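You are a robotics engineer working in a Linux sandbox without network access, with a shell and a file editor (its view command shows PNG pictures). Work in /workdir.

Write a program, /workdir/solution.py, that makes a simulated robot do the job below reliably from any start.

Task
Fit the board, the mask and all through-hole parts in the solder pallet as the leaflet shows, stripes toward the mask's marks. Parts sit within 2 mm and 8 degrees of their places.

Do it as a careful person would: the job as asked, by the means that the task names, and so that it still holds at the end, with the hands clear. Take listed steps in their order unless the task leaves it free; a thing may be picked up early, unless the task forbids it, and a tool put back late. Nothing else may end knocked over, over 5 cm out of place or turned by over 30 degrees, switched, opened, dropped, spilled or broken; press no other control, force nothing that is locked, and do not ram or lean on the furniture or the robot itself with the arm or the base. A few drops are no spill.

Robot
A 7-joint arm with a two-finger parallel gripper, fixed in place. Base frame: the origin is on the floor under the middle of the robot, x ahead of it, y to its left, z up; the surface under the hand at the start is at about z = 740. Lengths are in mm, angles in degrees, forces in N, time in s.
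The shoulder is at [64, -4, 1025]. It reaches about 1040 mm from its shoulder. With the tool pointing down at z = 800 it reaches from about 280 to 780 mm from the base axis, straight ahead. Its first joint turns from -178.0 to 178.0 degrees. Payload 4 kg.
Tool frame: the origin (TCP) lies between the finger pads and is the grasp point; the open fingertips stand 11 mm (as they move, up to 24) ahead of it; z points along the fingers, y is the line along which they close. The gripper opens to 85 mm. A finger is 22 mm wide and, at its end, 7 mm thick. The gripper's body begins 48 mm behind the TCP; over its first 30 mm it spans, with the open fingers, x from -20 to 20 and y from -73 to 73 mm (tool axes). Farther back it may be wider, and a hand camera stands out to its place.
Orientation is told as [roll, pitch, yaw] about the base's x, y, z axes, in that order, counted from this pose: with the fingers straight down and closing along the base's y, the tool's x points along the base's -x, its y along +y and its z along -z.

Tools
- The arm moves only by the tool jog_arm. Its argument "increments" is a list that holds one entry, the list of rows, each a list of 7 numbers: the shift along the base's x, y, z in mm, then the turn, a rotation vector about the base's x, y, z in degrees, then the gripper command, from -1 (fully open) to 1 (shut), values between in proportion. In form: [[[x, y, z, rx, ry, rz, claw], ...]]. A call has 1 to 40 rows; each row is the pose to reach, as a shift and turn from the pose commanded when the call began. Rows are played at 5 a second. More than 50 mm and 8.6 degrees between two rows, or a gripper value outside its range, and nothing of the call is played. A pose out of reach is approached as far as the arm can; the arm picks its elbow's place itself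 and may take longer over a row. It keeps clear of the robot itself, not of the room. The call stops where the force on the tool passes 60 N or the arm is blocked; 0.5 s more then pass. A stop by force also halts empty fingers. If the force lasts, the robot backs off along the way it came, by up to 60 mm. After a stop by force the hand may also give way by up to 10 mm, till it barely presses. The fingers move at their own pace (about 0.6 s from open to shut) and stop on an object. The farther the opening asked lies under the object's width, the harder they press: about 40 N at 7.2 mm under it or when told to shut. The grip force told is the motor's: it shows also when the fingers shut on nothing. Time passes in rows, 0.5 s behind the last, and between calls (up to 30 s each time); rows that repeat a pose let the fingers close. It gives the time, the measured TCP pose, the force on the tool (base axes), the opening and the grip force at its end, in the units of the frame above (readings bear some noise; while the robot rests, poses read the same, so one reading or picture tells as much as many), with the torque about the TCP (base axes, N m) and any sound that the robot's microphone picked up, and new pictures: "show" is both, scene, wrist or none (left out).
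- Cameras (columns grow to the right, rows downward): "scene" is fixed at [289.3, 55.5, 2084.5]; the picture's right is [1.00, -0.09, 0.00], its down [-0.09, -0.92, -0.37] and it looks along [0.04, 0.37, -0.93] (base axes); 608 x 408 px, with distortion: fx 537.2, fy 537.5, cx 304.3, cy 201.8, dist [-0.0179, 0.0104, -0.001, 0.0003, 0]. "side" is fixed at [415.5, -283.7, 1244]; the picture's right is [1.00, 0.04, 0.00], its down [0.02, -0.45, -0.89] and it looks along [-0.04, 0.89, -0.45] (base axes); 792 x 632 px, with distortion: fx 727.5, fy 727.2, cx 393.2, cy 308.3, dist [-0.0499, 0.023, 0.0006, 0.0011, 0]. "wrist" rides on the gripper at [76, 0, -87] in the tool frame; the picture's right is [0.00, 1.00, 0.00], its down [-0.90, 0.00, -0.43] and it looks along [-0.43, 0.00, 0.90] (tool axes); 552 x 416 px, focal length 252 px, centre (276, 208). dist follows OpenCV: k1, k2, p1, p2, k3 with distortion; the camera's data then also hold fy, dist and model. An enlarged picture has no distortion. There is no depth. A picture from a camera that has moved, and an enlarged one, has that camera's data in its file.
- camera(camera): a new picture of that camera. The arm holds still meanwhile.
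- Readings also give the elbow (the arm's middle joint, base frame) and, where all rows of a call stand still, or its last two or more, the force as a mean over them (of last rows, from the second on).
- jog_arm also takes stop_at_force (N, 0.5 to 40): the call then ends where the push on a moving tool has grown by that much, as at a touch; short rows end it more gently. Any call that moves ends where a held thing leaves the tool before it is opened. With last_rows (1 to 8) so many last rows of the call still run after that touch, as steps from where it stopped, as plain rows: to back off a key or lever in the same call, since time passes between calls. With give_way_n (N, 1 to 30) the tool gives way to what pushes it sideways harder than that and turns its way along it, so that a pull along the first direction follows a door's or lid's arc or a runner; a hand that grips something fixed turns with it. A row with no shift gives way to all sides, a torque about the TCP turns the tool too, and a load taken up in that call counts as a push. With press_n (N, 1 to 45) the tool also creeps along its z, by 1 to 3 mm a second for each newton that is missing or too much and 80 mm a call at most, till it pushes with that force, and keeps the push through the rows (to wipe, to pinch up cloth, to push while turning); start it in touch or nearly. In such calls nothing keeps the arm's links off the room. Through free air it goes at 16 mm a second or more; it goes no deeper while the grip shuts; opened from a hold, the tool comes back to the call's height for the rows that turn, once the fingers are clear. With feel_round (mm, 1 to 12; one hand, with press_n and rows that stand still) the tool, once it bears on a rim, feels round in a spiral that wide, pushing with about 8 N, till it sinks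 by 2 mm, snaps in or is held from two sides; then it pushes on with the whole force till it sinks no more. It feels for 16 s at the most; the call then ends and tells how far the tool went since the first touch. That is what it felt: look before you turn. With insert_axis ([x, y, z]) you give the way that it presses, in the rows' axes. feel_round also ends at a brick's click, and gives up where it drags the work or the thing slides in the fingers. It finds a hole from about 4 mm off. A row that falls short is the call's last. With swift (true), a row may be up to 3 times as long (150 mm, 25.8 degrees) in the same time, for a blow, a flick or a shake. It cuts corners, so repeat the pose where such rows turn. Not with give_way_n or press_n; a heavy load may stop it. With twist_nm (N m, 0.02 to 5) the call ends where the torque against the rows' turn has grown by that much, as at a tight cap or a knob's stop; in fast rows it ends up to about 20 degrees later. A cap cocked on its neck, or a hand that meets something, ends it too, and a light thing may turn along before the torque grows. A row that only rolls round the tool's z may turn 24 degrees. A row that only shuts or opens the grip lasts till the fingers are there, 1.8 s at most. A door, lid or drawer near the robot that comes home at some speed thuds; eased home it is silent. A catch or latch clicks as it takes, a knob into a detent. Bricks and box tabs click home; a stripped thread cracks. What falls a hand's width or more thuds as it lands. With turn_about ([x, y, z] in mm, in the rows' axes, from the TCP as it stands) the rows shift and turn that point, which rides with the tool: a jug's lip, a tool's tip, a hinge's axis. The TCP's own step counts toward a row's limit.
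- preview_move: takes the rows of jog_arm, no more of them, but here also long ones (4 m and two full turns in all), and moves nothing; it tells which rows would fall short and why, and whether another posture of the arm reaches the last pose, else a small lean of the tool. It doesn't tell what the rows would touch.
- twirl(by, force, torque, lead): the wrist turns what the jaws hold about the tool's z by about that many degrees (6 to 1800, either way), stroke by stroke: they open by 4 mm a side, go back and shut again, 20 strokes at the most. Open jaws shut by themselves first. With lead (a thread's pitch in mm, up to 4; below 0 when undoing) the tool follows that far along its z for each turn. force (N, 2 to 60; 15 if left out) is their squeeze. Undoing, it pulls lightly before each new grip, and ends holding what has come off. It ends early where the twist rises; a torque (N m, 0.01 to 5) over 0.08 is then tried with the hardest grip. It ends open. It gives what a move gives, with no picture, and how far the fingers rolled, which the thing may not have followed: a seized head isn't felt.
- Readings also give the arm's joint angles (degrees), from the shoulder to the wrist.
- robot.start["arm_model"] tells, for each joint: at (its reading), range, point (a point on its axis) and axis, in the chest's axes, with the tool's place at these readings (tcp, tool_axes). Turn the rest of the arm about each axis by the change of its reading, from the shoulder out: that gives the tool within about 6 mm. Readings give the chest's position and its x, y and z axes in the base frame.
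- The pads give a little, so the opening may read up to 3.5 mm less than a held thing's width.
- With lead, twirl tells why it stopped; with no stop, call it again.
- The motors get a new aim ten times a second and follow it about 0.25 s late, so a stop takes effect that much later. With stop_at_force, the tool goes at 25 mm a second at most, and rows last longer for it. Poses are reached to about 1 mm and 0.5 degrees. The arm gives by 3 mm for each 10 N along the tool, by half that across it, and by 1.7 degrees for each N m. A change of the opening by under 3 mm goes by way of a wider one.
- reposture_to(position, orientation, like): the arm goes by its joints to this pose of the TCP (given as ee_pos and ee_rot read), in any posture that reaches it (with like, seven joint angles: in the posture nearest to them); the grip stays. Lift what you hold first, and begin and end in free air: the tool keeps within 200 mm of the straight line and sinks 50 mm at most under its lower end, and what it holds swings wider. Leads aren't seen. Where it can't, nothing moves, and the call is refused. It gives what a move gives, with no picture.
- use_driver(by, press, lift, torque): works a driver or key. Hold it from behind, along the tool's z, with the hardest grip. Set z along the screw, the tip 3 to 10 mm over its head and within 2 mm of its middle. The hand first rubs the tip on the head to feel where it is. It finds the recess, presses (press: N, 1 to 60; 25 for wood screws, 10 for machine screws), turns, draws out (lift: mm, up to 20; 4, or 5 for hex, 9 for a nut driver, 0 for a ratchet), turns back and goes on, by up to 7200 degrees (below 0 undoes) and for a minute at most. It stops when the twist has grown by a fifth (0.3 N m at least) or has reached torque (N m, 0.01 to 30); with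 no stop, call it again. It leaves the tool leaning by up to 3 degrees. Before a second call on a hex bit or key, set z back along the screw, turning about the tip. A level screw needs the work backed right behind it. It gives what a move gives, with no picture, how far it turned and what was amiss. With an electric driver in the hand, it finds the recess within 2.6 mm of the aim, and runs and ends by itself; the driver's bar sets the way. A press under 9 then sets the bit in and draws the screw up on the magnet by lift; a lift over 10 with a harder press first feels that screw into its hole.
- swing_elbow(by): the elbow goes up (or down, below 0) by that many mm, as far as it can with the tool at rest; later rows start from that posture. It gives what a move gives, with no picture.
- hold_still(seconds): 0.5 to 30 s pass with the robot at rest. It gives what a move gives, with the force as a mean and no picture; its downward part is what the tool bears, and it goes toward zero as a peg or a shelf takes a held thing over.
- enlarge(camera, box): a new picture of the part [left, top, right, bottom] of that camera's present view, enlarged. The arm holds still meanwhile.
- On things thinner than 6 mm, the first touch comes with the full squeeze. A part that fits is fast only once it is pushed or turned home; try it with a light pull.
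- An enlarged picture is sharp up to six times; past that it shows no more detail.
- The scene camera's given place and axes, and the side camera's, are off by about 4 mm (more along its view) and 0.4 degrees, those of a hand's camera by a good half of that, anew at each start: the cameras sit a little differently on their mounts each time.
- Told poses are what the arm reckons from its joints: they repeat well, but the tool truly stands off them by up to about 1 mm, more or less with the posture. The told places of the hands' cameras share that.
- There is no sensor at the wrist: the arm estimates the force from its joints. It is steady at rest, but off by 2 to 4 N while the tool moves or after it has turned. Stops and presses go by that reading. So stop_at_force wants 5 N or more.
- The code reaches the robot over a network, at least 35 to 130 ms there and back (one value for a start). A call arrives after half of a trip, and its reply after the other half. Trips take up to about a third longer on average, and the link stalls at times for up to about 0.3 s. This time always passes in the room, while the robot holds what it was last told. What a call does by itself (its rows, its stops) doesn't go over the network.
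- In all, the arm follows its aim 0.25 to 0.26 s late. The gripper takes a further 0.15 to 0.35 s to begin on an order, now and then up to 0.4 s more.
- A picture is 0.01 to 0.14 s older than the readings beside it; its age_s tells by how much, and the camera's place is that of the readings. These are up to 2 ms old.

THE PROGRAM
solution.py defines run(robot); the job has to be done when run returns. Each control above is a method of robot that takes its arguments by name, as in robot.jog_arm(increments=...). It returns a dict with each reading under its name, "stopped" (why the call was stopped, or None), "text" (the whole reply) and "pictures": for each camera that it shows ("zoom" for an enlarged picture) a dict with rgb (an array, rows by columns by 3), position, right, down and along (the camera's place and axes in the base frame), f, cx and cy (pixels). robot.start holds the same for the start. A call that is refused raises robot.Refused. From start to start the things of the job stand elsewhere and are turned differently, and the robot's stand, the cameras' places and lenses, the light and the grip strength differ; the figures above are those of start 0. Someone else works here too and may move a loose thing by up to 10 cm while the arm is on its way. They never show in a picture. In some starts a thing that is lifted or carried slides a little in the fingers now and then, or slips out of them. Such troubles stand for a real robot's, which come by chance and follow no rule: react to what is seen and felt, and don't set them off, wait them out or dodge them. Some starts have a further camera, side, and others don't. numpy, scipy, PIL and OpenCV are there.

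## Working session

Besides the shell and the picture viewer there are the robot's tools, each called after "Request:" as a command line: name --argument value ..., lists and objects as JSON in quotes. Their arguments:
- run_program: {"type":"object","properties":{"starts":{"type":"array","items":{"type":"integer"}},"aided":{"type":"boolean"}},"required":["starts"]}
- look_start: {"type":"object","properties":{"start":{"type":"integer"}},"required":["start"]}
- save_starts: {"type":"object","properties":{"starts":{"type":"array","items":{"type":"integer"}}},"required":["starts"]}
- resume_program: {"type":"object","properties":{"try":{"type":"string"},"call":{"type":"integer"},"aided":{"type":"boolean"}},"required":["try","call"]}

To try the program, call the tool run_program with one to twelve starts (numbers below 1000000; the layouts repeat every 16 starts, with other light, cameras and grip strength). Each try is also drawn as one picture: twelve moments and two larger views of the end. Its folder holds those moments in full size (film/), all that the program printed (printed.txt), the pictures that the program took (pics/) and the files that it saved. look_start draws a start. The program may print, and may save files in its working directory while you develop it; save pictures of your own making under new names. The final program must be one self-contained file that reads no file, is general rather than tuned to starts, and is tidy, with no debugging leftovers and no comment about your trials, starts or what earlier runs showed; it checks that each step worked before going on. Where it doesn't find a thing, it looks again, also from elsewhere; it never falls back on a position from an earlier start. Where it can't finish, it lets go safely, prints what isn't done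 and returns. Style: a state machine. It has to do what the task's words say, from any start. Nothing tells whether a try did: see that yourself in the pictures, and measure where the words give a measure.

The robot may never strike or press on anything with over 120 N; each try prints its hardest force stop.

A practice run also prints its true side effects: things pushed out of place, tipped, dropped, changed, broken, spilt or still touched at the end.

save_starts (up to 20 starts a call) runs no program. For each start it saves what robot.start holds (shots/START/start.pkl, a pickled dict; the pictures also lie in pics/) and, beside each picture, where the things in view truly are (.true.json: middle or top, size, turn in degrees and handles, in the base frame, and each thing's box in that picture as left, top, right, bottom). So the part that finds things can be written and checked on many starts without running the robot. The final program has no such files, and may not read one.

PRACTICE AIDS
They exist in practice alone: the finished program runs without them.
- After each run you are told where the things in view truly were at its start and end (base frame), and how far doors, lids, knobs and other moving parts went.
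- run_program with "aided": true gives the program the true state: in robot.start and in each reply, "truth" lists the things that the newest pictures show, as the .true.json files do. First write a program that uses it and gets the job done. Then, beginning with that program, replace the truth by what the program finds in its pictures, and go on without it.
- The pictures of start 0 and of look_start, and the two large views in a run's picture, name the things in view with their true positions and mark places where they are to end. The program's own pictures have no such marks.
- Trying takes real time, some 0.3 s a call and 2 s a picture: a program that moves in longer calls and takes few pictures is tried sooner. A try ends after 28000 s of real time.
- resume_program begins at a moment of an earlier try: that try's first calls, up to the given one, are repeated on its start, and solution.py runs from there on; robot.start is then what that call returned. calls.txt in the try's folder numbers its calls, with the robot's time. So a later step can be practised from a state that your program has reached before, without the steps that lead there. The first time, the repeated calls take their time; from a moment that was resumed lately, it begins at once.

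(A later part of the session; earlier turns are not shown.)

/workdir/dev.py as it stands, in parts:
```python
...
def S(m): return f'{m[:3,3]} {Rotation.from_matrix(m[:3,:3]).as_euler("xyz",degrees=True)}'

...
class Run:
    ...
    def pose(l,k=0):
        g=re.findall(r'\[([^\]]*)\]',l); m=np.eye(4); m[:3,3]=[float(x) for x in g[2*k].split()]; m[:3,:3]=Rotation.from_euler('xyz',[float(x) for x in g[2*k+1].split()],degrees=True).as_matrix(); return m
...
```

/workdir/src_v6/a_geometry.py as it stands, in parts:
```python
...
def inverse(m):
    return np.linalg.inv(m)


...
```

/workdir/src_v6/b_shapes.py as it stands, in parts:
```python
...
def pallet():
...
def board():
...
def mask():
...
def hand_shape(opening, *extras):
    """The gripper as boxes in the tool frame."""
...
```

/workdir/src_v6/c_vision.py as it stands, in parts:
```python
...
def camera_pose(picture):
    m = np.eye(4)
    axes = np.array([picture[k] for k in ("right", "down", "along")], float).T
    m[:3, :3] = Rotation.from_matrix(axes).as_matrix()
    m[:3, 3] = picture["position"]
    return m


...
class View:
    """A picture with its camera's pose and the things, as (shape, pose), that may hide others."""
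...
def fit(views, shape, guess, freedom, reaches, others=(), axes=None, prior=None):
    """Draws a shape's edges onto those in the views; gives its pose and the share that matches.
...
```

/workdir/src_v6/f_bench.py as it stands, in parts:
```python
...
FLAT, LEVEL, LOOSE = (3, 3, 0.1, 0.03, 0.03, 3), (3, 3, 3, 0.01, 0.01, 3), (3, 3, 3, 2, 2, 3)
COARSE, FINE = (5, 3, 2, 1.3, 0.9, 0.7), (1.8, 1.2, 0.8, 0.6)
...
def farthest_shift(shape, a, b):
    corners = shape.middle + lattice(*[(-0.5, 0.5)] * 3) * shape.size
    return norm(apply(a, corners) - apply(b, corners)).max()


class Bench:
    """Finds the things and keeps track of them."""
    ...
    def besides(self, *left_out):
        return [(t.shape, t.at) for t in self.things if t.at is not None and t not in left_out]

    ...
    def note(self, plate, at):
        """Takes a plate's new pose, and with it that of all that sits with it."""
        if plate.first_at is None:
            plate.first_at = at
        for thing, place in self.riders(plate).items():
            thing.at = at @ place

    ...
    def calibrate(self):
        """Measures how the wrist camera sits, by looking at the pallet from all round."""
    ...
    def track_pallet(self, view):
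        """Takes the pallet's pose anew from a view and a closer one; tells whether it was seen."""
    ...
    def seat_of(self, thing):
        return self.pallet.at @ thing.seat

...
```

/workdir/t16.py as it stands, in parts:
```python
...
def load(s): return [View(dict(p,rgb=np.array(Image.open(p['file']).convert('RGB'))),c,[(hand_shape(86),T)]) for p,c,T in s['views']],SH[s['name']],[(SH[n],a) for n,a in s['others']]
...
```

View /workdir/v/a.png

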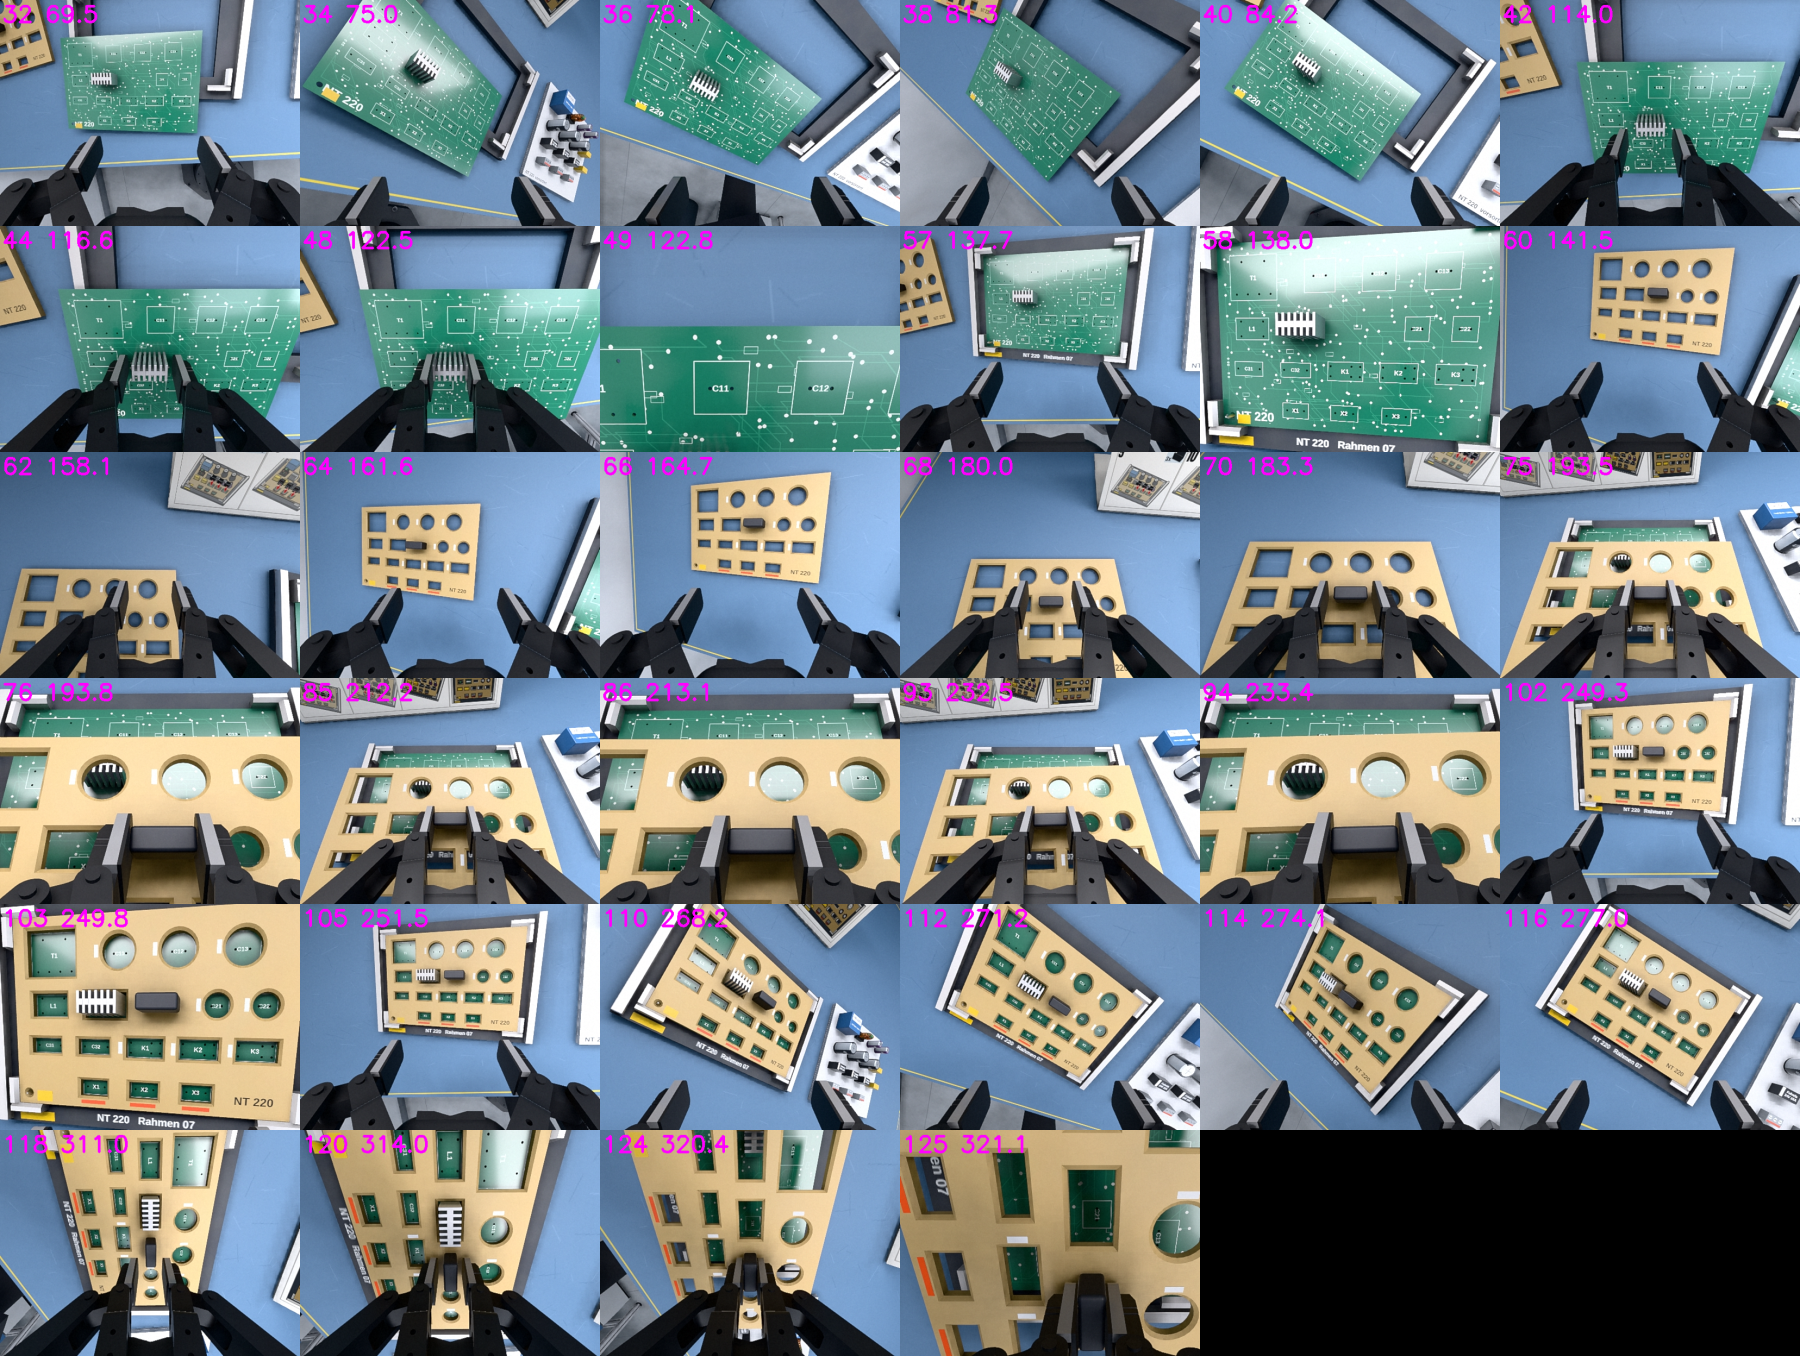

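```bash
cd /workdir && cat src/d_arm.py
```

```text
# ---------------------------------------------------------------- the arm

SHOULDER = np.array([60.0, 0, 1025])
UPPER_ARM, FOREARM, WRIST = 421.0, 314.0, 310.0


class Slipped(Exception):
    """The held thing has left the fingers."""


class Blocked(Exception):
    """The arm did not get where it was sent."""


def wrist_from_shoulder(tool):
    return tool[:3, 3] - WRIST * tool[:3, 2] - SHOULDER


def stretch(tool):
    return norm(wrist_from_shoulder(tool))


def wrist_turn(tool):
    """Roughly the last joint's angle; it is 0 with the camera on the side away from the robot."""
    return wrapped(yaw_of(tool @ DOWN) - bearing(wrist_from_shoulder(tool)) + 180)


def wrist_bend(tool):
    """How far the tool is bent down from the forearm's line; near 0 the wrist may flip over."""
    wrist, span = wrist_from_shoulder(tool), stretch(tool)
    fold = np.arccos(np.clip((span ** 2 + FOREARM ** 2 - UPPER_ARM ** 2) / (2 * span * FOREARM), -1, 1))
    dip = np.arctan2(-tool[2, 2], tool[:3, 2] @ heading(bearing(wrist)))
    return np.degrees(dip - fold + np.arcsin(wrist[2] / span))


def tool_pose(place, twist, lean):
    return pose(place, lean) @ pose(turn=twist * Z) @ DOWN


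def twist_and_lean(tool):
    twist = yaw_of(tool @ DOWN)
    return twist, turn_of(tool @ DOWN @ pose(turn=-twist * Z))


class Arm:
    """Moves the tool to poses in the base frame, works the fingers and takes pictures.

    load is the shape of what the fingers hold, if anything, and held its pose in the tool frame.
    """

    def __init__(self, robot):
        self.robot = robot
        self.read(robot.start)
        self.aim, self.free_moves = self.tool, 1
        self.opening = OPEN
        self.load = self.held = None
        self.struck = False
        self.lens = robot.start["pictures"]["wrist"]
        self.mount = inverse(self.tool) @ camera_pose(self.lens)
        self.mount_error = np.eye(4)

    def read(self, reply):
        turn = Rotation.from_euler("xyz", reply["ee_rot"], degrees=True).as_rotvec(degrees=True)
        self.tool = pose(reply["ee_pos"], turn) @ DOWN
        self.width, self.force = reply["width"], np.array(reply["force"], float)
        self.joints = reply["joint angles"]

    def play(self, poses, guard=None):
        """Sends the tool through the poses; tells whether that went without a stop."""
        options = {"stop_at_force": guard} if guard else {}
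        claw = np.clip(1 - 2 * self.opening / OPEN, -1, 1)
        for first in range(0, len(poses), 22):
            batch = poses[first:first + 22]
            rows = [np.r_[(p - self.aim)[:3, 3], turn_of(p @ inverse(self.aim)), claw].tolist() for p in batch]
            reply = self.robot.jog_arm(increments=[rows], **options)
            self.read(reply)
            self.aim = batch[-1]
            distance, angle = apart(self.aim, self.tool)
            self.struck = bool(reply["stopped"])
            stopped = self.struck or distance > 7 or angle > 3
            if stopped:
                self.aim, self.free_moves = self.tool, 0
            if self.load and self.width < 4:
                raise Slipped
            if stopped:
                return False
        return True

    def settle(self):
        """Draws the reckoned aim toward the reading; the two agree on average in free air."""
        self.free_moves = min(self.free_moves + 1, 5)
        self.aim = between(self.aim, self.tool, 1 / self.free_moves)

    def slide(self, target, step=20, guard=None):
        """Goes straight to the pose; tells whether that went without a stop."""
        distance, angle = apart(self.aim, target)
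        n = int(max(distance / step, angle / 6)) + 1
        return self.play([between(self.aim, target, min(i / n, 1)) for i in range(1, n + 3)], guard)

    def lower(self, target, step=5, guard=14):
        """Goes straight to the pose until something resists; tells whether it got there."""
        idle = self.force
        for _ in range(3):
            if self.slide(target, step, guard):
                return True
            if norm(self.force - idle) > guard / 2:
                break
        return False

    def feel_in(self):
        """Presses lightly downward and feels round until the held thing sinks."""
        self.read(self.robot.jog_arm(increments=[[[0, 0, 0, 0, 0, 0, 1]] * 2],
                                     press_n=10, feel_round=2.5, insert_axis=[0, 0, -1]))
        self.aim, self.free_moves = self.tool, 0

    def cleared(self, tool):
        """The pose, raised as far as hand and load need to pass over everything on the bench."""
        return raised(tool, max(0, CLEAR - self.lowest(tool)))

    def lowest(self, tool):
        """The height of the lowest point of hand and load at this pose."""
        heights = [apply(tool, hand_skin(20))[:, 2].min()]
        if self.load:
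            heights.append(apply(tool @ self.held, self.load.skin(8))[:, 2].min())
        return min(heights)

    def hover(self, tool):
        """The cleared pose from which the open fingers come in squarely to this one."""
        up = Z - tool[:3, 1] * tool[2, 1]
        return pose(up / up[2] * (self.cleared(tool) - tool)[2, 3]) @ tool

    def travel(self, target):
        """Goes up, across and down to the pose; where the joints don't follow, in another posture."""
        for attempt in range(3):
            distance, angle = apart(self.cleared(self.aim), self.cleared(target))
            near = distance < 30 and angle < 25
            if abs(self.joints[2]) > 45 and not near:
                self.raise_elbow()
            twisted = abs(self.joints[4]) > 100 or abs(self.joints[2]) > 80
            if attempt == 2 or twisted and not near:
                self.unwind()
            if attempt == 2:
                self.reposture(raised(self.cleared(target), 80))
            if self.play(self.route(target, near or attempt == 2)):
                return self.settle()
            if self.struck:
                break
        raise Blocked

    def route(self, target, near):
        """The poses on the way; unless the target is near, the hand turns the way that the last joint allows."""
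        start, end = self.cleared(self.aim), self.cleared(target)
        (twist, lean), (last_twist, last_lean) = twist_and_lean(start), twist_and_lean(end)
        sweep = wrapped(bearing(wrist_from_shoulder(end)) - bearing(wrist_from_shoulder(start)))
        turn = 0 if near else wrist_turn(end) - self.joints[6] + sweep
        turn += wrapped(last_twist - twist - turn)
        step = 30 if self.load else 45
        n = int(1.5 * max(apart(start, end)[0] / step, np.hypot(turn, norm(last_lean - lean)) / 7.5)) + 1
        poses = self.plumb(self.aim, start)
        for part in np.arange(1, n + 1) / n:
            part = part * part * (3 - 2 * part)
            place = (start + part * (end - start))[:3, 3]
            poses.append(self.cleared(tool_pose(place, twist + part * turn, lean + part * (last_lean - lean))))
        return poses + self.plumb(end, target) + [target] * 3

    @staticmethod
    def plumb(a, b):
        n = int(np.ceil(apart(a, b)[0] / 15))
        return [between(a, b, (i + 1) / n) for i in range(n)]

    def withdraw(self):
        """Lifts the empty hand over everything; the fingers then open wide with the next move."""
        if apart(self.cleared(self.aim), self.aim)[0] > 3:
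            self.slide(self.cleared(self.aim), 8)
        self.opening = OPEN

    def raise_elbow(self):
        self.slide(raised(self.cleared(self.aim), 10), 8)
        self.read(self.robot.swing_elbow(by=250))
        self.aim, self.free_moves = self.tool, 1

    def unwind(self):
        """Rises and takes the arm back to its usual posture, with the elbow up."""
        direction = bearing(self.tool[:3, 3] - SHOULDER)
        usual = tool_pose(SHOULDER + 420 * heading(direction), direction - 180, (0, 0, 0))
        self.slide(self.cleared(self.aim), 8)
        self.slide(pose((usual - self.aim)[:3, 3] * (0.2, 0.2, 0.5)) @ self.aim)
        if not self.reposture(usual):
            self.raise_elbow()
            self.play(self.route(usual, False))
            self.reposture(usual)

    def reposture(self, tool):
        """Goes to the pose by the joints; tells whether the arm found a way."""
        like = [bearing(wrist_from_shoulder(tool)), 20, 0, 90, 0, wrist_bend(tool), wrist_turn(tool)]
        angles = Rotation.from_matrix((tool @ DOWN)[:3, :3]).as_euler("xyz", degrees=True)
        try:
            self.read(self.robot.reposture_to(position=tool[:3, 3].tolist(), orientation=angles.tolist(),
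                                              like=np.array(like).tolist()))
        except self.robot.Refused:
            return False
        self.aim, self.free_moves = self.tool, 1
        return True

    def park(self, direction):
        """Draws the hand back from the bench; its camera then looks over the bench."""
        self.travel(tool_pose(470 * heading(direction) + (BENCH_HEIGHT + 260) * Z, direction - 50, (0, 0, 0)))

    def set_fingers(self, opening):
        self.opening, self.load = opening, None
        self.play([self.aim] * 4)

    def hold(self, shape, at):
        self.load, self.held = shape, inverse(self.tool) @ at

    def tool_for(self, at):
        """The tool pose that brings the load to this pose."""
        return at @ inverse(self.held)

    def screens(self):
        """What stands before the wrist camera: the hand, then its load."""
        hand = hand_shape(round(self.width + 1)), self.tool
        return [hand, (self.load, self.tool @ self.held)] if self.load else [hand]

    def vantage(self, point, distance, swing=0, lean=20, sideways=0):
        """A pose from which the wrist camera sees the point, leaning outward as suits the arm."""
        out = bearing(point - SHOULDER)
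        sight = apply(self.mount, distance * unit(np.array([0, -0.26, 1])))
        for angle in sorted(range(-30, 75, 5), key=lambda angle: abs(angle - lean)):
            tool = tool_pose(point, out - 180 + swing, angle * heading(out - 90) + sideways * heading(out))
            tool = self.cleared(tool @ pose(-sight))
            if stretch(tool) < 695 and wrist_bend(tool) > 15:
                break
        return tool

    def look(self, point=None, zoom=3):
        """The wrist camera's view, enlarged around the point if one is given."""
        if point is None:
            picture = self.robot.camera(camera="wrist")["pictures"]["wrist"]
        else:
            seen = apply(inverse(self.tool @ self.mount), point)
            size = np.array(self.lens["rgb"].shape[1::-1])
            half = size / zoom / 2
            middle = (self.lens["cx"], self.lens["cy"]) + self.lens["f"] * seen[:2] / seen[2]
            middle = np.clip(middle, half, size - half)
            box = np.r_[middle - half, middle + half].round().astype(int).tolist()
            picture = self.robot.enlarge(camera="wrist", box=box)["pictures"]["zoom"]
        return View(picture, camera_pose(picture) @ self.mount_error, self.screens())

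    def overview(self):
        rows, columns = self.robot.start["pictures"]["scene"]["rgb"].shape[:2]
        picture = self.robot.enlarge(camera="scene", box=[0, 0, columns, rows])["pictures"]["zoom"]
        return View(picture, camera_pose(picture))
```

```bash
cd /workdir && cat dev.py; cat runs/027_start21611/pics/007_wrist.json; echo; ls runs/027_start21611/pics | grep png | tr '\n' ' '; cat src/a_geometry.py | sed -n 1,110p
```

```text
import glob,pickle,json,sys,time
exec(''.join(open(f).read() for f in sorted(glob.glob('/workdir/src/[a-y]_*.py'))))
np.set_printoptions(suppress=True,linewidth=200,precision=2)
def L(n,d='runs/004_start0'): return pickle.load(open(f'{d}/{n}.pkl','rb'))
HE0=pose([1.75,-1.24,3.61],[.35,.05,0])
def toolof(p): 
    m=np.eye(4); m[:3,:3]=Rotation.from_euler('xyz',p['ee_rot'],degrees=True).as_matrix(); m[:3,3]=p['ee_pos']; return m@DOWN
def V(n,d='runs/004_start0',he=HE0):
    p=L(n,d); v=View(p,camera_pose(p)@he,[(hand_shape(p['width']),toolof(p))]); v.tool=toolof(p); return v
def draw(v,items,others=(),k=2,label=''):
    im=cv2.resize(np.clip(np.exp(v.tone)-30,0,255).astype(np.uint8)[:,:,::-1],None,fx=k,fy=k,interpolation=cv2.INTER_CUBIC)
    for shape,at in items:
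        P,n,w=v.contour(shape,at,others)
        if not len(P): continue
        px=v.project(apply(at,P)); sc=v.scale(at[:3,3]); o,s=v.nearest_edges(px,n,.7*sc)
        for q,oo,ss in zip(px,o,s): cv2.circle(im,tuple((((q+.5)*k-.5)*8).astype(int).tolist()),9,(0,255,0) if ss>0 and abs(oo)<.4*sc else (0,0,255),-1,cv2.LINE_AA,3)
    cv2.putText(im,label,(3,14),0,.5,(255,0,255),1)
    return im
def sheet(ims,nc,out='v/a.png',w=None):
    h0,w0=ims[0].shape[:2]; w=w or w0; ims=[cv2.resize(i,(w,h0*w//w0),interpolation=cv2.INTER_AREA) for i in ims]
    while len(ims)%nc: ims.append(ims[0]*0)
    cv2.imwrite(out,np.vstack([np.hstack(ims[i:i+nc]) for i in range(0,len(ims),nc)]))
def S(m): return f'{m[:3,3]} {Rotation.from_matrix(m[:3,:3]).as_euler("xyz",degrees=True)}'

import os,re
from PIL import Image
class Run:
    def __init__(s,d):
        a=str(d).split('.'); s.d=glob.glob(f'/workdir/runs/{int(a[0]):03d}_start'+(a[1] if a[1:] else '*'))[0]; s.rec=pickle.load(open(s.d+'/rec.pkl','rb')); s.log=open(s.d+'/log.txt').read().split('\n')
        s.he=np.eye(4); files=sorted([f for f in glob.glob(s.d+'/pics/*.png') if not os.path.basename(f).startswith('000_')],key=lambda f:int(os.path.basename(f).split('_')[0])); calls=[n for n,(k,kw,r) in enumerate(s.rec) if n and not isinstance(r,str) and r['pictures']]; assert len(files)==len(calls),(len(files),len(calls)); s.files=dict(zip(calls,files))
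        for l in s.log:
            if 'mount_error' in l: last=s.pose(l)
            if 'calibrate = True' in l: s.he=s.he@last
    @staticmethod
    def pose(l,k=0):
        g=re.findall(r'\[([^\]]*)\]',l); m=np.eye(4); m[:3,3]=[float(x) for x in g[2*k].split()]; m[:3,:3]=Rotation.from_euler('xyz',[float(x) for x in g[2*k+1].split()],degrees=True).as_matrix(); return m
    def reply(s,n):
        r=s.rec[n][2]
        if isinstance(r,str): return r
        r=dict(r); r['pictures']={c:dict(p,rgb=np.array(Image.open(s.files[n] if n else f'{s.d}/pics/000_{c}.png').convert('RGB'))) for c,p in r['pictures'].items()}; return r
    def view(s,n,he=None):
        p=next(iter(s.reply(n)['pictures'].values())); last=next(r for k,kw,r in s.rec[n::-1] if 'ee_pos' in r)
        if s.rec[n][1].get('camera')=='scene': return View(p,camera_pose(p))
        v=View(p,camera_pose(p)@(s.he if he is None else he),[(hand_shape(round(last['width']+1)),toolof(last))]); v.tool=toolof(last); return v
    def fits(s,n):
        out=[]
        for l in s.log:
            m=re.match(r'\s*(\d+)\s+fit (.*?) = ',l)
            if m and int(m[1])==n: out.append(({**PARTS,**PLATES}[m[2]],s.pose(l)))
        return out
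{"position": [313.7, 553.4, 969.7], "right": [0.5755, -0.7968, -0.1841], "down": [-0.7852, -0.6013, 0.1476], "along": [-0.2283, 0.0596, -0.9717], "f": 251.7, "cx": 276.0, "cy": 208.0, "age_s": 0.043}
000_scene.png 000_side.png 000_wrist.png 001_zoom.png 002_zoom.png 003_wrist.png 007_wrist.png 010_wrist.png 014_wrist.png 017_wrist.png 020_wrist.png 022_wrist.png 025_wrist.png 029_wrist.png 031_wrist.png 034_wrist.png 041_wrist.png 044_zoom.png 046_zoom.png 049_zoom.png 051_zoom.png 054_wrist.png 056_wrist.png 061_wrist.png 062_zoom.png 072_wrist.png 073_zoom.png 075_wrist.png 078_wrist.png 080_wrist.png 082_wrist.png 085_wrist.png 087_wrist.png 093_wrist.png 094_zoom.png 104_wrist.png 105_zoom.png 114_wrist.png 115_zoom.png 124_wrist.png 125_zoom.png 127_wrist.png 134_zoom.png 136_zoom.png 138_zoom.png 140_zoom.png 143_wrist.png 145_wrist.png 149_wrist.png 150_zoom.png 153_wrist.png 154_zoom.png 158_wrist.png 161_wrist.png 162_zoom.png 163_wrist.png 166_zoom.png 167_wrist.png 171_zoom.png 172_wrist.png 174_zoom.png 175_wrist.png 179_wrist.png 189_wrist.png 190_zoom.png 191_wrist.png 194_zoom.png 195_wrist.png 197_zoom.png 198_wrist.png 200_zoom.png 201_wrist.png 205_wrist.png 207_zoom.png 209_zoom.png 211_zoom.png 213_zoom.png 216_wrist.png 218_wrist.png 222_wrist.png 225_wrist.png 226_zoom.png 227_wrist.png 231_zoom.png 232_wrist.png 235_zoom.png 236_wrist.png 238_zoom.png 239_wrist.png 242_wrist.png 251_wrist.png 252_zoom.png 253_wrist.png 256_zoom.png 257_wrist.png 259_zoom.png 260_wrist.png 263_zoom.png 264_wrist.png 267_wrist.png 269_zoom.png 271_zoom.png 273_zoom.png 275_zoom.png """Fits the power board, its placing mask and the through-hole parts in the solder pallet.

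Things are found by fitting models of their edges and colours to the pictures. The state machine
at the end (Job) takes each thing through approach, grasp, carry, align, insert, release and verify.

Lengths are in mm and angles in degrees. A pose is a 4 x 4 matrix. A thing's own frame has its
origin in the middle of its underside, x along its length and z up.
"""
from collections import Counter
from copy import copy
from dataclasses import dataclass
from functools import lru_cache
from itertools import product

import cv2
import numpy as np
from scipy.optimize import least_squares
from scipy.spatial.transform import Rotation

# ---------------------------------------------------------------- poses

X, Y, Z = np.eye(3)


def pose(shift=(0, 0, 0), turn=(0, 0, 0)):
    m = np.eye(4)
    m[:3, :3] = cv2.Rodrigues(np.radians(np.asarray(turn, float)))[0]
    m[:3, 3] = shift
    return m


def inverse(m):
    return np.linalg.inv(m)


def apply(m, points):
    return np.asarray(points, float) @ m[:3, :3].T + m[:3, 3]


def turn_of(m):
    return Rotation.from_matrix(m[:3, :3]).as_rotvec(degrees=True)


def yaw_of(m):
    return np.degrees(np.arctan2(m[1, 0] - m[0, 1], m[0, 0] + m[1, 1]))


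def tilt_of(m):
    return np.degrees(np.arccos(np.clip(m[2, 2], -1, 1)))


def levelled(m, z=None):
    return pose((m[0, 3], m[1, 3], m[2, 3] if z is None else z), yaw_of(m) * Z)


def raised(m, by):
    return pose(by * Z) @ m


def turned(m, turn, about):
    """The pose turned about a point; both are told in the frame that the pose is told in."""
    return pose(about, turn) @ pose(-np.asarray(about)) @ m


def between(a, b, part):
    return pose(part * (b - a)[:3, 3]) @ a @ pose(turn=part * turn_of(inverse(a) @ b))


def apart(a, b):
    """Distance and angle between two poses."""
    return norm(a[:3, 3] - b[:3, 3]), norm(turn_of(inverse(a) @ b))


def wrapped(angle, period=360):
    return (angle + period / 2) % period - period / 2


def norm(v):
    return np.linalg.norm(v, axis=-1)


def unit(v):
    return v / np.maximum(norm(v), 1e-9)[..., None]


def dot(a, b):
    return (a * b).sum(-1)


def heading(angle):
    a = np.radians(np.asarray(angle, float))
    return np.stack([np.cos(a), np.sin(a), 0 * a], -1)


def bearing(v):
    return np.degrees(np.arctan2(v[1], v[0]))


def spread(half, step):
    n = int(round(half / step))
    return np.arange(-n, n + 1) * float(step)


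def lattice(*axes):
    return np.stack(np.meshgrid(*axes, indexing="ij"), -1).reshape(-1, len(axes))
```

```bash
cd /workdir && cat src/b_shapes.py
```

```text
# ---------------------------------------------------------------- what the things look like

BENCH, WHITE, BLACK, SLATE = (105, 140, 180), (228, 226, 224), (38, 38, 40), (72, 72, 76)
GREEN, BEIGE, YELLOW, RED = (60, 145, 105), (222, 188, 122), (222, 186, 45), (232, 90, 60)
BLUE, PURPLE, GREY, COPPER = (52, 105, 165), (92, 48, 118), (135, 137, 140), (115, 78, 35)
METAL = (175, 175, 175)


class Shape:
    """A thing's edges, coloured surface spots and solids, in its own frame.

    An edge sample holds: point, tangent, the direction midway between its two faces' normals,
    half the angle between these, the radius of its rounding, and its weight as a crease.
    """

    def __init__(self, size, colour, step):
        self.size, self.colour = np.array(size, float), colour
        self.middle = self.size[2] / 2 * Z
        self.step = step
        self.edges = np.zeros((0, 12))
        self.spots = np.zeros((0, 9))
        self.solids = []
        self.plan = []
        self.handle = None
        self.pins = np.zeros((0, 3))
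        self.stripe = None
        self.round, self.lid = False, 0
        self.wobble, self.chamfer = 0.3, 0

    def add_edges(self, points, tangents, outward, half, radius, crease):
        n = len(points)
        columns = [np.broadcast_to(v, (n, 3)) for v in (points, tangents, outward)]
        rest = np.tile([np.radians(half), radius, crease], (n, 1))
        self.edges = np.vstack([self.edges, np.hstack(columns + [rest])])

    def add_spots(self, points, normals, colour):
        columns = [np.broadcast_to(v, (len(points), 3)) for v in (points, normals, colour)]
        self.spots = np.vstack([self.spots, np.hstack(columns)])

    def line(self, a, b, outward, half=0, radius=0, crease=1):
        a, b = np.array(a, float), np.array(b, float)
        n = max(1, int(round(norm(b - a) / self.step)))
        points = a + (b - a) * ((np.arange(n) + 0.75) / (n + 0.5))[:, None]
        self.add_edges(points, unit(b - a), unit(outward), half, radius, crease)

    def circle(self, x, y, z, r, slope=90, half=0, radius=0, crease=1):
        n = max(8, int(2 * np.pi * r / self.step))
        out = heading(np.arange(n) * 360 / n)
        outward = out * np.cos(np.radians(slope)) + Z * np.sin(np.radians(slope))
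        self.add_edges((x, y, z) + r * out, np.cross(Z, out), outward, half, radius, crease)

    def frame(self, x, y, z, length, width, slope=90, half=0, crease=1):
        for out in (X, Y, -X, -Y):
            middle = (x, y, z) + out * (length / 2, width / 2, 0)
            along = np.cross(Z, out) * (length / 2, width / 2, 0)
            outward = out * np.cos(np.radians(slope)) + Z * np.sin(np.radians(slope))
            self.line(middle - along, middle + along, outward, half, 0, crease)

    def patch(self, middle, size):
        counts = np.maximum(1, np.round(np.array(size) / (2 * self.step))).astype(int)
        return middle + lattice(*[((np.arange(n) + 1) / (n + 1) - 0.5) * s
                                  for n, s in zip(counts, size)])

    def erase(self, x, y, z, length, width):
        inside = abs(self.spots[:, :3] - (x, y, z)) < (length / 2 + 1, width / 2 + 1, 1)
        self.spots = self.spots[~inside.all(1)]

    def mark(self, x, y, z, length, width, colour):
        self.frame(x, y, z, length, width)
        self.erase(x, y, z, length, width)
        points = self.patch((x, y, z), (length, width, 0))
        self.add_spots(points, Z, colour)
        self.plan.append((x, y, length, width, False, colour))
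        return points, colour

    def block(self, x, y, z, size, colour, radius=0, crease=0.4, feet=True):
        half = np.array(size) / 2
        middle = np.array([x, y, z + half[2]])
        for i, j, k in ((0, 1, 2), (1, 2, 0), (2, 0, 1)):
            along, u, v = np.eye(3)[[i, j, k]]
            for s, t in product((-1, 1), repeat=2):
                out = s * u + t * v
                if feet or out[2] >= 0:
                    at, run = middle + out * (half - radius), along * (half - radius)
                    self.line(at - run, at + run, out, 45, radius, crease)
            for s in (-1, 1):
                self.add_spots(self.patch(middle + s * along * half, (u + v) * size), s * along, colour)
        self.solids.append((middle, half, False))
        self.plan.append((x, y, size[0], size[1], False, colour))
        return self.solids[-1]

    def pinned(self, places):
        self.pins = np.array([(x, y, -PIN) for x, y in places])
        for end, out in product(self.pins, (X, Y, -X, -Y)):
            self.line(end + PIN * Z, end, out, 45, 0.5, 0)
        return self

    @lru_cache(None)
    def skin(self, step):
        """Points all over the solids and at the pins' ends."""
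        points = [self.pins]
        for middle, half, is_round in self.solids:
            cube = lattice(*[np.linspace(-1, 1, min(int(2 * h / step) + 2, 12)) for h in half])
            cube = cube[abs(cube).max(1) == 1]
            if is_round:
                cube[:, :2] /= np.maximum(norm(cube[:, :2]), 1)[:, None]
            points.append(middle + half * cube)
        return np.vstack(points)

    def distance(self, points):
        """How far these points lie outside the solids (below zero: inside)."""
        nearest = np.full(points.shape[:-1], np.inf)
        for middle, half, is_round in self.solids:
            d = abs(points - middle)
            d = np.stack([norm(d[..., :2]), d[..., 2]], -1) - half[1:] if is_round else d - half
            nearest = np.minimum(nearest, norm(np.maximum(d, 0)) + np.minimum(d.max(-1), 0))
        return nearest

    def hides(self, points, eye, margin):
        """Which of the points lie behind a solid, grown by the margin, as seen from the eye."""
        hidden = np.zeros(len(points), bool)
        ray = eye - points + 1e-9
        for middle, half, is_round in self.solids:
            start, grown = points - middle + self.chamfer * Z, np.maximum(half + margin, 0.05)
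            a, b = (-grown - start) / ray, (grown - start) / ray
            enter, leave = np.minimum(a, b).max(1), np.maximum(a, b).min(1)
            if is_round:
                speed = dot(ray[:, :2], ray[:, :2])
                nearest = -dot(start[:, :2], ray[:, :2]) / speed
                miss = norm(start[:, :2] + nearest[:, None] * ray[:, :2])
                chord = np.sqrt(np.maximum(grown[0] ** 2 - miss ** 2, 0) / speed)
                enter, leave = np.maximum(enter, nearest - chord), np.minimum(leave, nearest + chord)
            hidden |= np.maximum(enter, 0) < np.minimum(leave, 1)
        return hidden


BENCH_HEIGHT = 740.0
CLEAR = BENCH_HEIGHT + 56  # over this height nothing of the job is in the way
PIN = 3.8  # the length of the parts' pins
PALLET_TOP, BOARD_TOP, MASK_TOP, TRAY_TOP, GUIDES = 10.0, 1.6, 8.0, 9.0, 13.5
HEAT_SINK = (-32, 8)

# The leaflet's steps 4 to 10: kind of part, its slot in the tray, its window in the mask.
LEAFLET = [
    ("transformer", (-79, 72), (-78, 48)),
    ("large capacitor", (-79, 18), (-22, 48)),
    ("large capacitor", (-25, 18), (24, 48)),
    ("large capacitor", (29, 18), (70, 48)),
    ("purple capacitor", (41, 72), (54, 8)),
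    ("purple capacitor", (83, 72), (88, 8)),
    ("ring choke", (-11, 72), (-80, 8)),
    ("film capacitor", (81, 18), (-84, -25)),
    ("film capacitor", (81, -24), (-42, -25)),
    ("relay", (-79, -24), (0, -25)),
    ("relay", (-25, -24), (84, -25)),
    ("relay", (29, -24), (42, -25)),
    ("screw terminal", (-79, -64), (-42, -59)),
    ("screw terminal", (-25, -64), (0, -59)),
    ("screw terminal", (29, -64), (42, -59)),
]


def box_part(size, colour, radius):
    shape = Shape(size, colour, 1.2)
    shape.handle = shape.block(0, 0, 0, size, colour, radius, 0.15)
    return shape


def transformer():
    shape = box_part((41, 35, 30), BLUE, 1.5)
    shape.stripe = shape.mark(0, 8.1, 30.1, 34.4, 13.3, WHITE)
    return shape.pinned([(-15, -12.5), (15, -12.5), (-10, 12.5), (10, 12.5)])


def relay():
    shape = box_part((29, 15, 22), BLACK, 0.8)
    shape.erase(2, 0, 22, 18, 8)
    shape.stripe = shape.mark(-11, 0, 22.1, 4.4, 13.3, WHITE)
    return shape.pinned(product((-12, 12), (-4, 4)))


def screw_terminal():
    shape = box_part((23, 13, 20), GREY, 0.8)
    shape.erase(0, 1, 20, 22, 4)
    shape.stripe = shape.mark(0, -4.9, 20.2, 22.7, 2.4, RED)
    for x in (-7.6, 0, 7.6):
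        shape.circle(x, 1.4, 20.5, 2.5, crease=0.3)
        shape.frame(x, 1.4, 20.5, 4.5, 0.8, crease=0.5)
        entry = (x, -6.5, 12.2) + np.array([X + Z, X - Z, -X - Z, Z - X]) * (2.3, 0, 3.2)
        for a, b in zip(entry, np.roll(entry, 1, 0)):
            shape.line(a, b, -Y, crease=0.7)
        shape.spots[(abs(shape.spots[:, :3] - entry.mean(0)) < (2.3, 0.1, 3.2)).all(1), 6:] = BLACK
    return shape.pinned([(-7.6, 0), (0, 0), (7.6, 0)])


def film_capacitor():
    shape = box_part((26, 12, 21), YELLOW, 1.2)
    for x, y in product((-11.6, 11.6), (-4.9, 4.9)):
        shape.circle(x, y, 0, 0.8, -90)
    return shape.pinned([(-10, 0), (10, 0)])


def capacitor(radius, height, lid, colour, pitch):
    shape = Shape((2 * radius, 2 * radius, height), colour, 1.2)
    shape.round, shape.lid = True, lid
    shape.handle = (shape.middle, shape.size / 2, True)
    shape.solids.append(shape.handle)
    shape.plan += [(0, 0, 2 * radius, 2 * radius, True, colour), (0, 0, 2 * lid, 2 * lid, True, METAL)]
    shape.circle(0, 0, height - 1.6, radius - 1.6, 45, 45, 1.6, 0)
    shape.circle(0, 0, 1.6, radius - 1.6, -45, 45, 1.6, 0)
    shape.circle(0, 0, 3.6, radius, 0, crease=0.2)
    shape.circle(0, 0, height + 0.1, lid)
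    for out in (X, Y, -X, -Y):
        shape.line(4 * Z, (height - 2) * Z, out, 45, radius, 0)
    for angle in range(0, 360, 20):
        out, shade = heading(angle), WHITE if abs(angle - 180) < 30 else colour
        shape.add_spots(radius * out + np.linspace(2.5, height - 2.5, 11)[:, None] * Z, out, shade)
        shape.add_spots([0.8 * radius * out, 0.45 * radius * out], -Z, colour)
        shape.add_spots([(lid + 1.2) * out + height * Z], Z, shade)
        shape.add_spots([0.7 * lid * heading(angle + 7) + height * Z], Z, METAL)
    return shape.pinned([(-pitch / 2, 0), (pitch / 2, 0)])


def ring_choke():
    shape = Shape((30, 18, 33.5), COPPER, 1.2)
    shape.block(0, 0, 0, (29.7, 17.8, 8.8), BLACK, 0.8)
    hub = 19.2 * Z
    out = heading(np.arange(-40, 221, 10))[:, [0, 2, 1]]
    bare = (abs(out[:, 0]) < 0.3)[:, None]
    for side, (ways, radius) in product((Y, -Y), ((out[bare[:, 0]], 3.8), (out[~bare[:, 0]], 4.8))):
        shape.add_edges(hub + 10 * ways, np.cross(Y, ways), unit(ways + side), 45, radius, 0)
    for normal in (out, unit(out + Y), unit(out - Y), Y, -Y):
        shape.add_spots(hub + 10 * out + 4.5 * normal, normal, np.where(bare, (55, 115, 65), COPPER))
    shape.solids += [(hub, np.array(half), False) for half in ((14, 3, 4), (10, 4.5, 10), (4, 3, 14))]
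    shape.handle, shape.wobble = (15 * Z, np.array([14.4, 5, 7]), False), 4
    return shape.pinned(product((-10, 10), (-6, 6)))


PARTS = {
    "transformer": transformer(),
    "large capacitor": capacitor(12.5, 36, 9.55, BLACK, 10),
    "purple capacitor": capacitor(9, 28, 6.05, PURPLE, 7.5),
    "ring choke": ring_choke(),
    "film capacitor": film_capacitor(),
    "relay": relay(),
    "screw terminal": screw_terminal(),
}


def pallet():
    shape = Shape((270, 190, PALLET_TOP), SLATE, 2.5)
    top = PALLET_TOP
    shape.plan += [(0, 0, 270, 190, False, SLATE), (0, 3, 196, 132, False, BENCH),
                   (0, -89, 90, 7, False, GREY)]
    shape.frame(0, 3, top, 195.8, 131.8, 135, 45, 0.7)
    shape.stripe = shape.mark(-100.2, -89, top, 34.8, 8.4, YELLOW)
    for s, inner in ((-1, 63), (1, 69)):
        shape.line((-120, 95 * s, top), (120, 95 * s, top), s * Y + Z, 45, 0, 0)
        shape.solids.append((np.array([0, s * (95 + inner) / 2, top / 2]),
                             np.array([135, (95 - inner) / 2, top / 2]), False))
        shape.solids.append((np.array([116.5 * s, 0, top / 2]), np.array([18.5, 95, top / 2]), False))
        shape.block(129.2 * s, 0, top, (9.6, 187, 9.2), WHITE, 0.5, 0, feet=False)
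        for t in (-1, 1):
            x, y, z = 117.3 * s, 82.3 * t, top + GUIDES
            shape.line((x, 54 * t, z), (x, 75 * t, z), s * X + Z, 45, 0, 0)
            shape.line((88 * s, y, z), (x, y, z), t * Y + Z, 45, 0, 0)
            for cx, cy, length, width in ((113.8, 64.3, 7, 22), (102.6, 78.8, 29.4, 7)):
                shape.plan.append((cx * s, cy * t, length, width, False, WHITE))
                shape.solids.append((np.array([cx * s, cy * t, top + GUIDES / 2]),
                                     np.array([length, width, GUIDES]) / 2, False))
    return shape


def board():
    shape = Shape((220, 150, BOARD_TOP), GREEN, 2.5)
    shape.block(0, 0, 0, shape.size, GREEN, 0, 0.5, feet=False)
    shape.stripe = shape.mark(-90, -67.5, BOARD_TOP + 0.1, 13, 9, YELLOW)
    for fin in spread(14, 14 / 3):
        for side in (-1, 1):
            for a, b in ((-8, -2.5), (2.5, 8)):
                x = HEAT_SINK[0] + fin + side
                shape.line((x, HEAT_SINK[1] + a, 27.6), (x, HEAT_SINK[1] + b, 27.6), Z + side * X, 45, 0, 0)
    shape.handle = (np.array([*HEAT_SINK, 14.6]), np.array([15, 8, 13]), False)
    shape.solids.append(shape.handle)
    shape.plan.append((*HEAT_SINK, 30, 16, False, METAL))
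    return shape


def mask():
    shape = Shape((220, 150, MASK_TOP), BEIGE, 2.5)
    top, shape.chamfer = MASK_TOP, 2
    shape.block(0, 0, 0, shape.size, BEIGE, 0, 0.5, feet=False)
    shape.plan.append((*HEAT_SINK, 34, 20, False, BENCH))
    for kind, _, (x, y) in LEAFLET:
        part = PARTS[kind]
        length, width = part.size[:2]
        shape.plan.append((x, y, length, width, part.round, BENCH))
        shape.erase(x, y, top, length + 5, width + 5)
        if part.round:
            shape.circle(x, y, top, length / 2 + 2.3, crease=0.6)
        else:
            shape.frame(x, y, top, length + 4.6, width + 4.6, crease=0.6)
        if part.round or kind == "relay":
            shape.mark(x - length / 2 - 4.6, y, top + 0.1, 3.2, 9.2, WHITE)
        if kind == "screw terminal":
            shape.mark(x, -70.4, top + 0.1, 21, 3, RED)
    shape.handle = shape.block(12, 8, top, (30, 11, 20), BLACK, 1.5, 0, feet=False)
    return shape


def tray():
    shape = Shape((230, 210, TRAY_TOP), WHITE, 2.5)
    shape.block(0, 0, 0, shape.size, WHITE, 0, 0.7, feet=False)
    return shape


PLATES = {"pallet": pallet(), "board": board(), "mask": mask(), "tray": tray()}


def clearance(points, obstacles):
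    """The smallest gap between these points and the bench or an obstacle, given as (shape, pose)."""
    gap = points[:, 2].min() - BENCH_HEIGHT
    points = points[points[:, 2] < CLEAR + 15]
    for shape, at in obstacles:
        near = points[norm(points - apply(at, shape.middle)) < norm(shape.size) / 2 + 10]
        if len(near):
            gap = min(gap, shape.distance(apply(inverse(at), near)).min())
    return gap


def colour_from_above(x, y, plan):
    """The colours at these places of a plan: patches, as (x, y, length, width, round, colour), on the bench."""
    image = np.full(x.shape + (3,), BENCH, np.float32)
    for cx, cy, length, width, is_round, colour in plan:
        u, v = abs(x - cx) / (length / 2), abs(y - cy) / (width / 2)
        image[(np.hypot(u, v) if is_round else np.maximum(u, v)) < 1] = colour
    return image


def top_view(shape, plan, pixel, margin=14):
    """A picture of a plan, a little larger than the shape: rows run along y, columns along x."""
    cells = 2 * np.ceil((shape.size[:2] / 2 + margin) / pixel).astype(int) + 1
    x, y = np.meshgrid(*[(np.arange(3 * n) - (3 * n - 1) / 2) * pixel / 3 for n in cells])
    return cv2.resize(colour_from_above(x, y, plan), tuple(map(int, cells)), interpolation=cv2.INTER_AREA)


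# ---------------------------------------------------------------- the hand

OPEN = 85.0
DOWN = np.diag([-1.0, 1, -1, 1])
CAMERA_BODY = ((66, -16, -120), (104, 16, -88))


def fingertip(opening):
    """How far the fingertips stand ahead of the TCP."""
    return np.sqrt(57.15 ** 2 - (opening / 2 - 5.3) ** 2) - 32.6


@lru_cache(None)
def hand_shape(opening, *extras):
    """The gripper as boxes in the tool frame."""
    tip, y = fingertip(opening), opening / 2
    boxes = [((-20, -40, -100), (20, 40, -49)), ((-38, -38, -300), (38, 38, -98)),
             ((-54, -22, -124), (-30, 22, -82)), *extras]
    for s in (-1, 1):
        for half, inner, outer, front, back in ((11, 0, 7, 0, 38), (7.5, 7, 12.3, 6.5, 9), (7.5, 7, 13.4, 9, 40),
                                                (14, 0, 14, 39, 58), (14, 14, 32, 44, 60), (20, -5, 42, 60, 80)):
            boxes.append(((-half, s * (y + inner), tip - back), (half, s * min(y + outer, 76), tip - front)))
        boxes.append(((-14, s * 20, -90), (14, s * 74, -55)))
    shape = Shape((0, 0, 0), BLACK, 1)
    shape.solids = [((a + b) / 2, abs(a - b) / 2, False) for a, b in np.array(boxes, float)]
    return shape


def hand_skin(opening):
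    return hand_shape(opening, CAMERA_BODY).skin(3.5)
```

```bash
cd /workdir && cat > un.py <<'E'
from dev import *
class Un:
    def __init__(s,d):
        s.d=d; calls=[l.split() for l in open(d+'/calls.txt')]; pc=[int(c[0]) for c in calls if c[3] in('camera','enlarge')]
        files=sorted([f for f in glob.glob(d+'/pics/*.png') if not os.path.basename(f).startswith('000_')],key=lambda f:int(os.path.basename(f).split('_')[0]))
        s.files=dict(zip(pc,files)); s.he=np.eye(4)
        s.mount=np.eye(4); s.mount[:3,3]=(76,0,-87); s.mount[:3,:3]=Rotation.from_matrix(np.array([[0,1,0],[-.9,0,-.43],[-.43,0,.9]]).T).as_matrix()
    def pic(s,n):
        p=json.load(open(s.files[n][:-3]+'json')); p['rgb']=np.array(Image.open(s.files[n]).convert('RGB')); return p
    def view(s,n,w=85):
        p=s.pic(n); t=camera_pose(p)@inverse(s.mount); v=View(p,camera_pose(p)@s.he,[(hand_shape(w+1),t)]); v.tool=t; return v
E
cat > t30.py <<'E'
from un import *
u=Un('runs/027_start21611')
class A:
    mount_error=np.eye(4); q=[]; w=85
    def travel(s,*a): pass
    def vantage(s,*a): pass
    def look(s,*a): u.he=s.mount_error; return u.view(s.q.pop(0),s.w)
a=A(); b=Bench(a)
b.note(b.pallet,pose((312,605,740),-56*Z))
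a.q=[8,11,13,15,17]
print(b.calibrate(),S(a.mount_error),S(b.pallet.at))
a.q=[58]; u.he=a.mount_error; b.board.at=b.seat_of(b.board); v=u.view(57); print(b.track_pallet(v),S(b.pallet.at))
at,sh=fit([v],b.board.shape,b.seat_of(b.board),LOOSE,COARSE,b.besides(b.board)); print('board',S(at),sh,farthest_shift(b.board.shape,at,b.seat_of(b.board)))
b.board.fitted=True; b.mask.at=b.seat_of(b.mask)
a.q=[103]; v=u.view(102); print(b.track_pallet(v),S(b.pallet.at))
at,sh=fit([v],b.mask.shape,b.seat_of(b.mask),LOOSE,COARSE,b.besides(b.mask)); print('mask',S(at),sh,farthest_shift(b.mask.shape,at,b.seat_of(b.mask)))
vs=[u.view(n) for n in (110,112,114,116)]
at,sh=fit(vs,b.mask.shape,b.seat_of(b.mask),LOOSE,COARSE,b.besides(b.mask)); print('mask',S(at),sh,farthest_shift(b.mask.shape,at,b.seat_of(b.mask)))
pickle.dump((a.mount_error,b.pallet.at),open('/tmp/t30.pkl','wb'))
E
python3 t30.py
```

```text
True [ 0.28 -1.9   0.54] [ 0.2  -0.13  0.15] [311.67 604.17 737.82] [  0.     0.   -55.65]
True [311.67 604.25 737.98] [  0.     0.   -55.57]
board [311.75 604.36 749.06] [ -0.14   0.11 -55.58] 0.9027777777777778 1.4871370956928924
True [310.02 599.47 737.97] [  0.     0.   -55.36]
mask [310.99 599.75 749.05] [ -0.37  -0.48 -55.58] 0.7720588235294119 2.4697495323545375
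mask [311.05 603.99 750.22] [  0.18   0.09 -55.66] 0.8097951431284766 5.373618632480599
```

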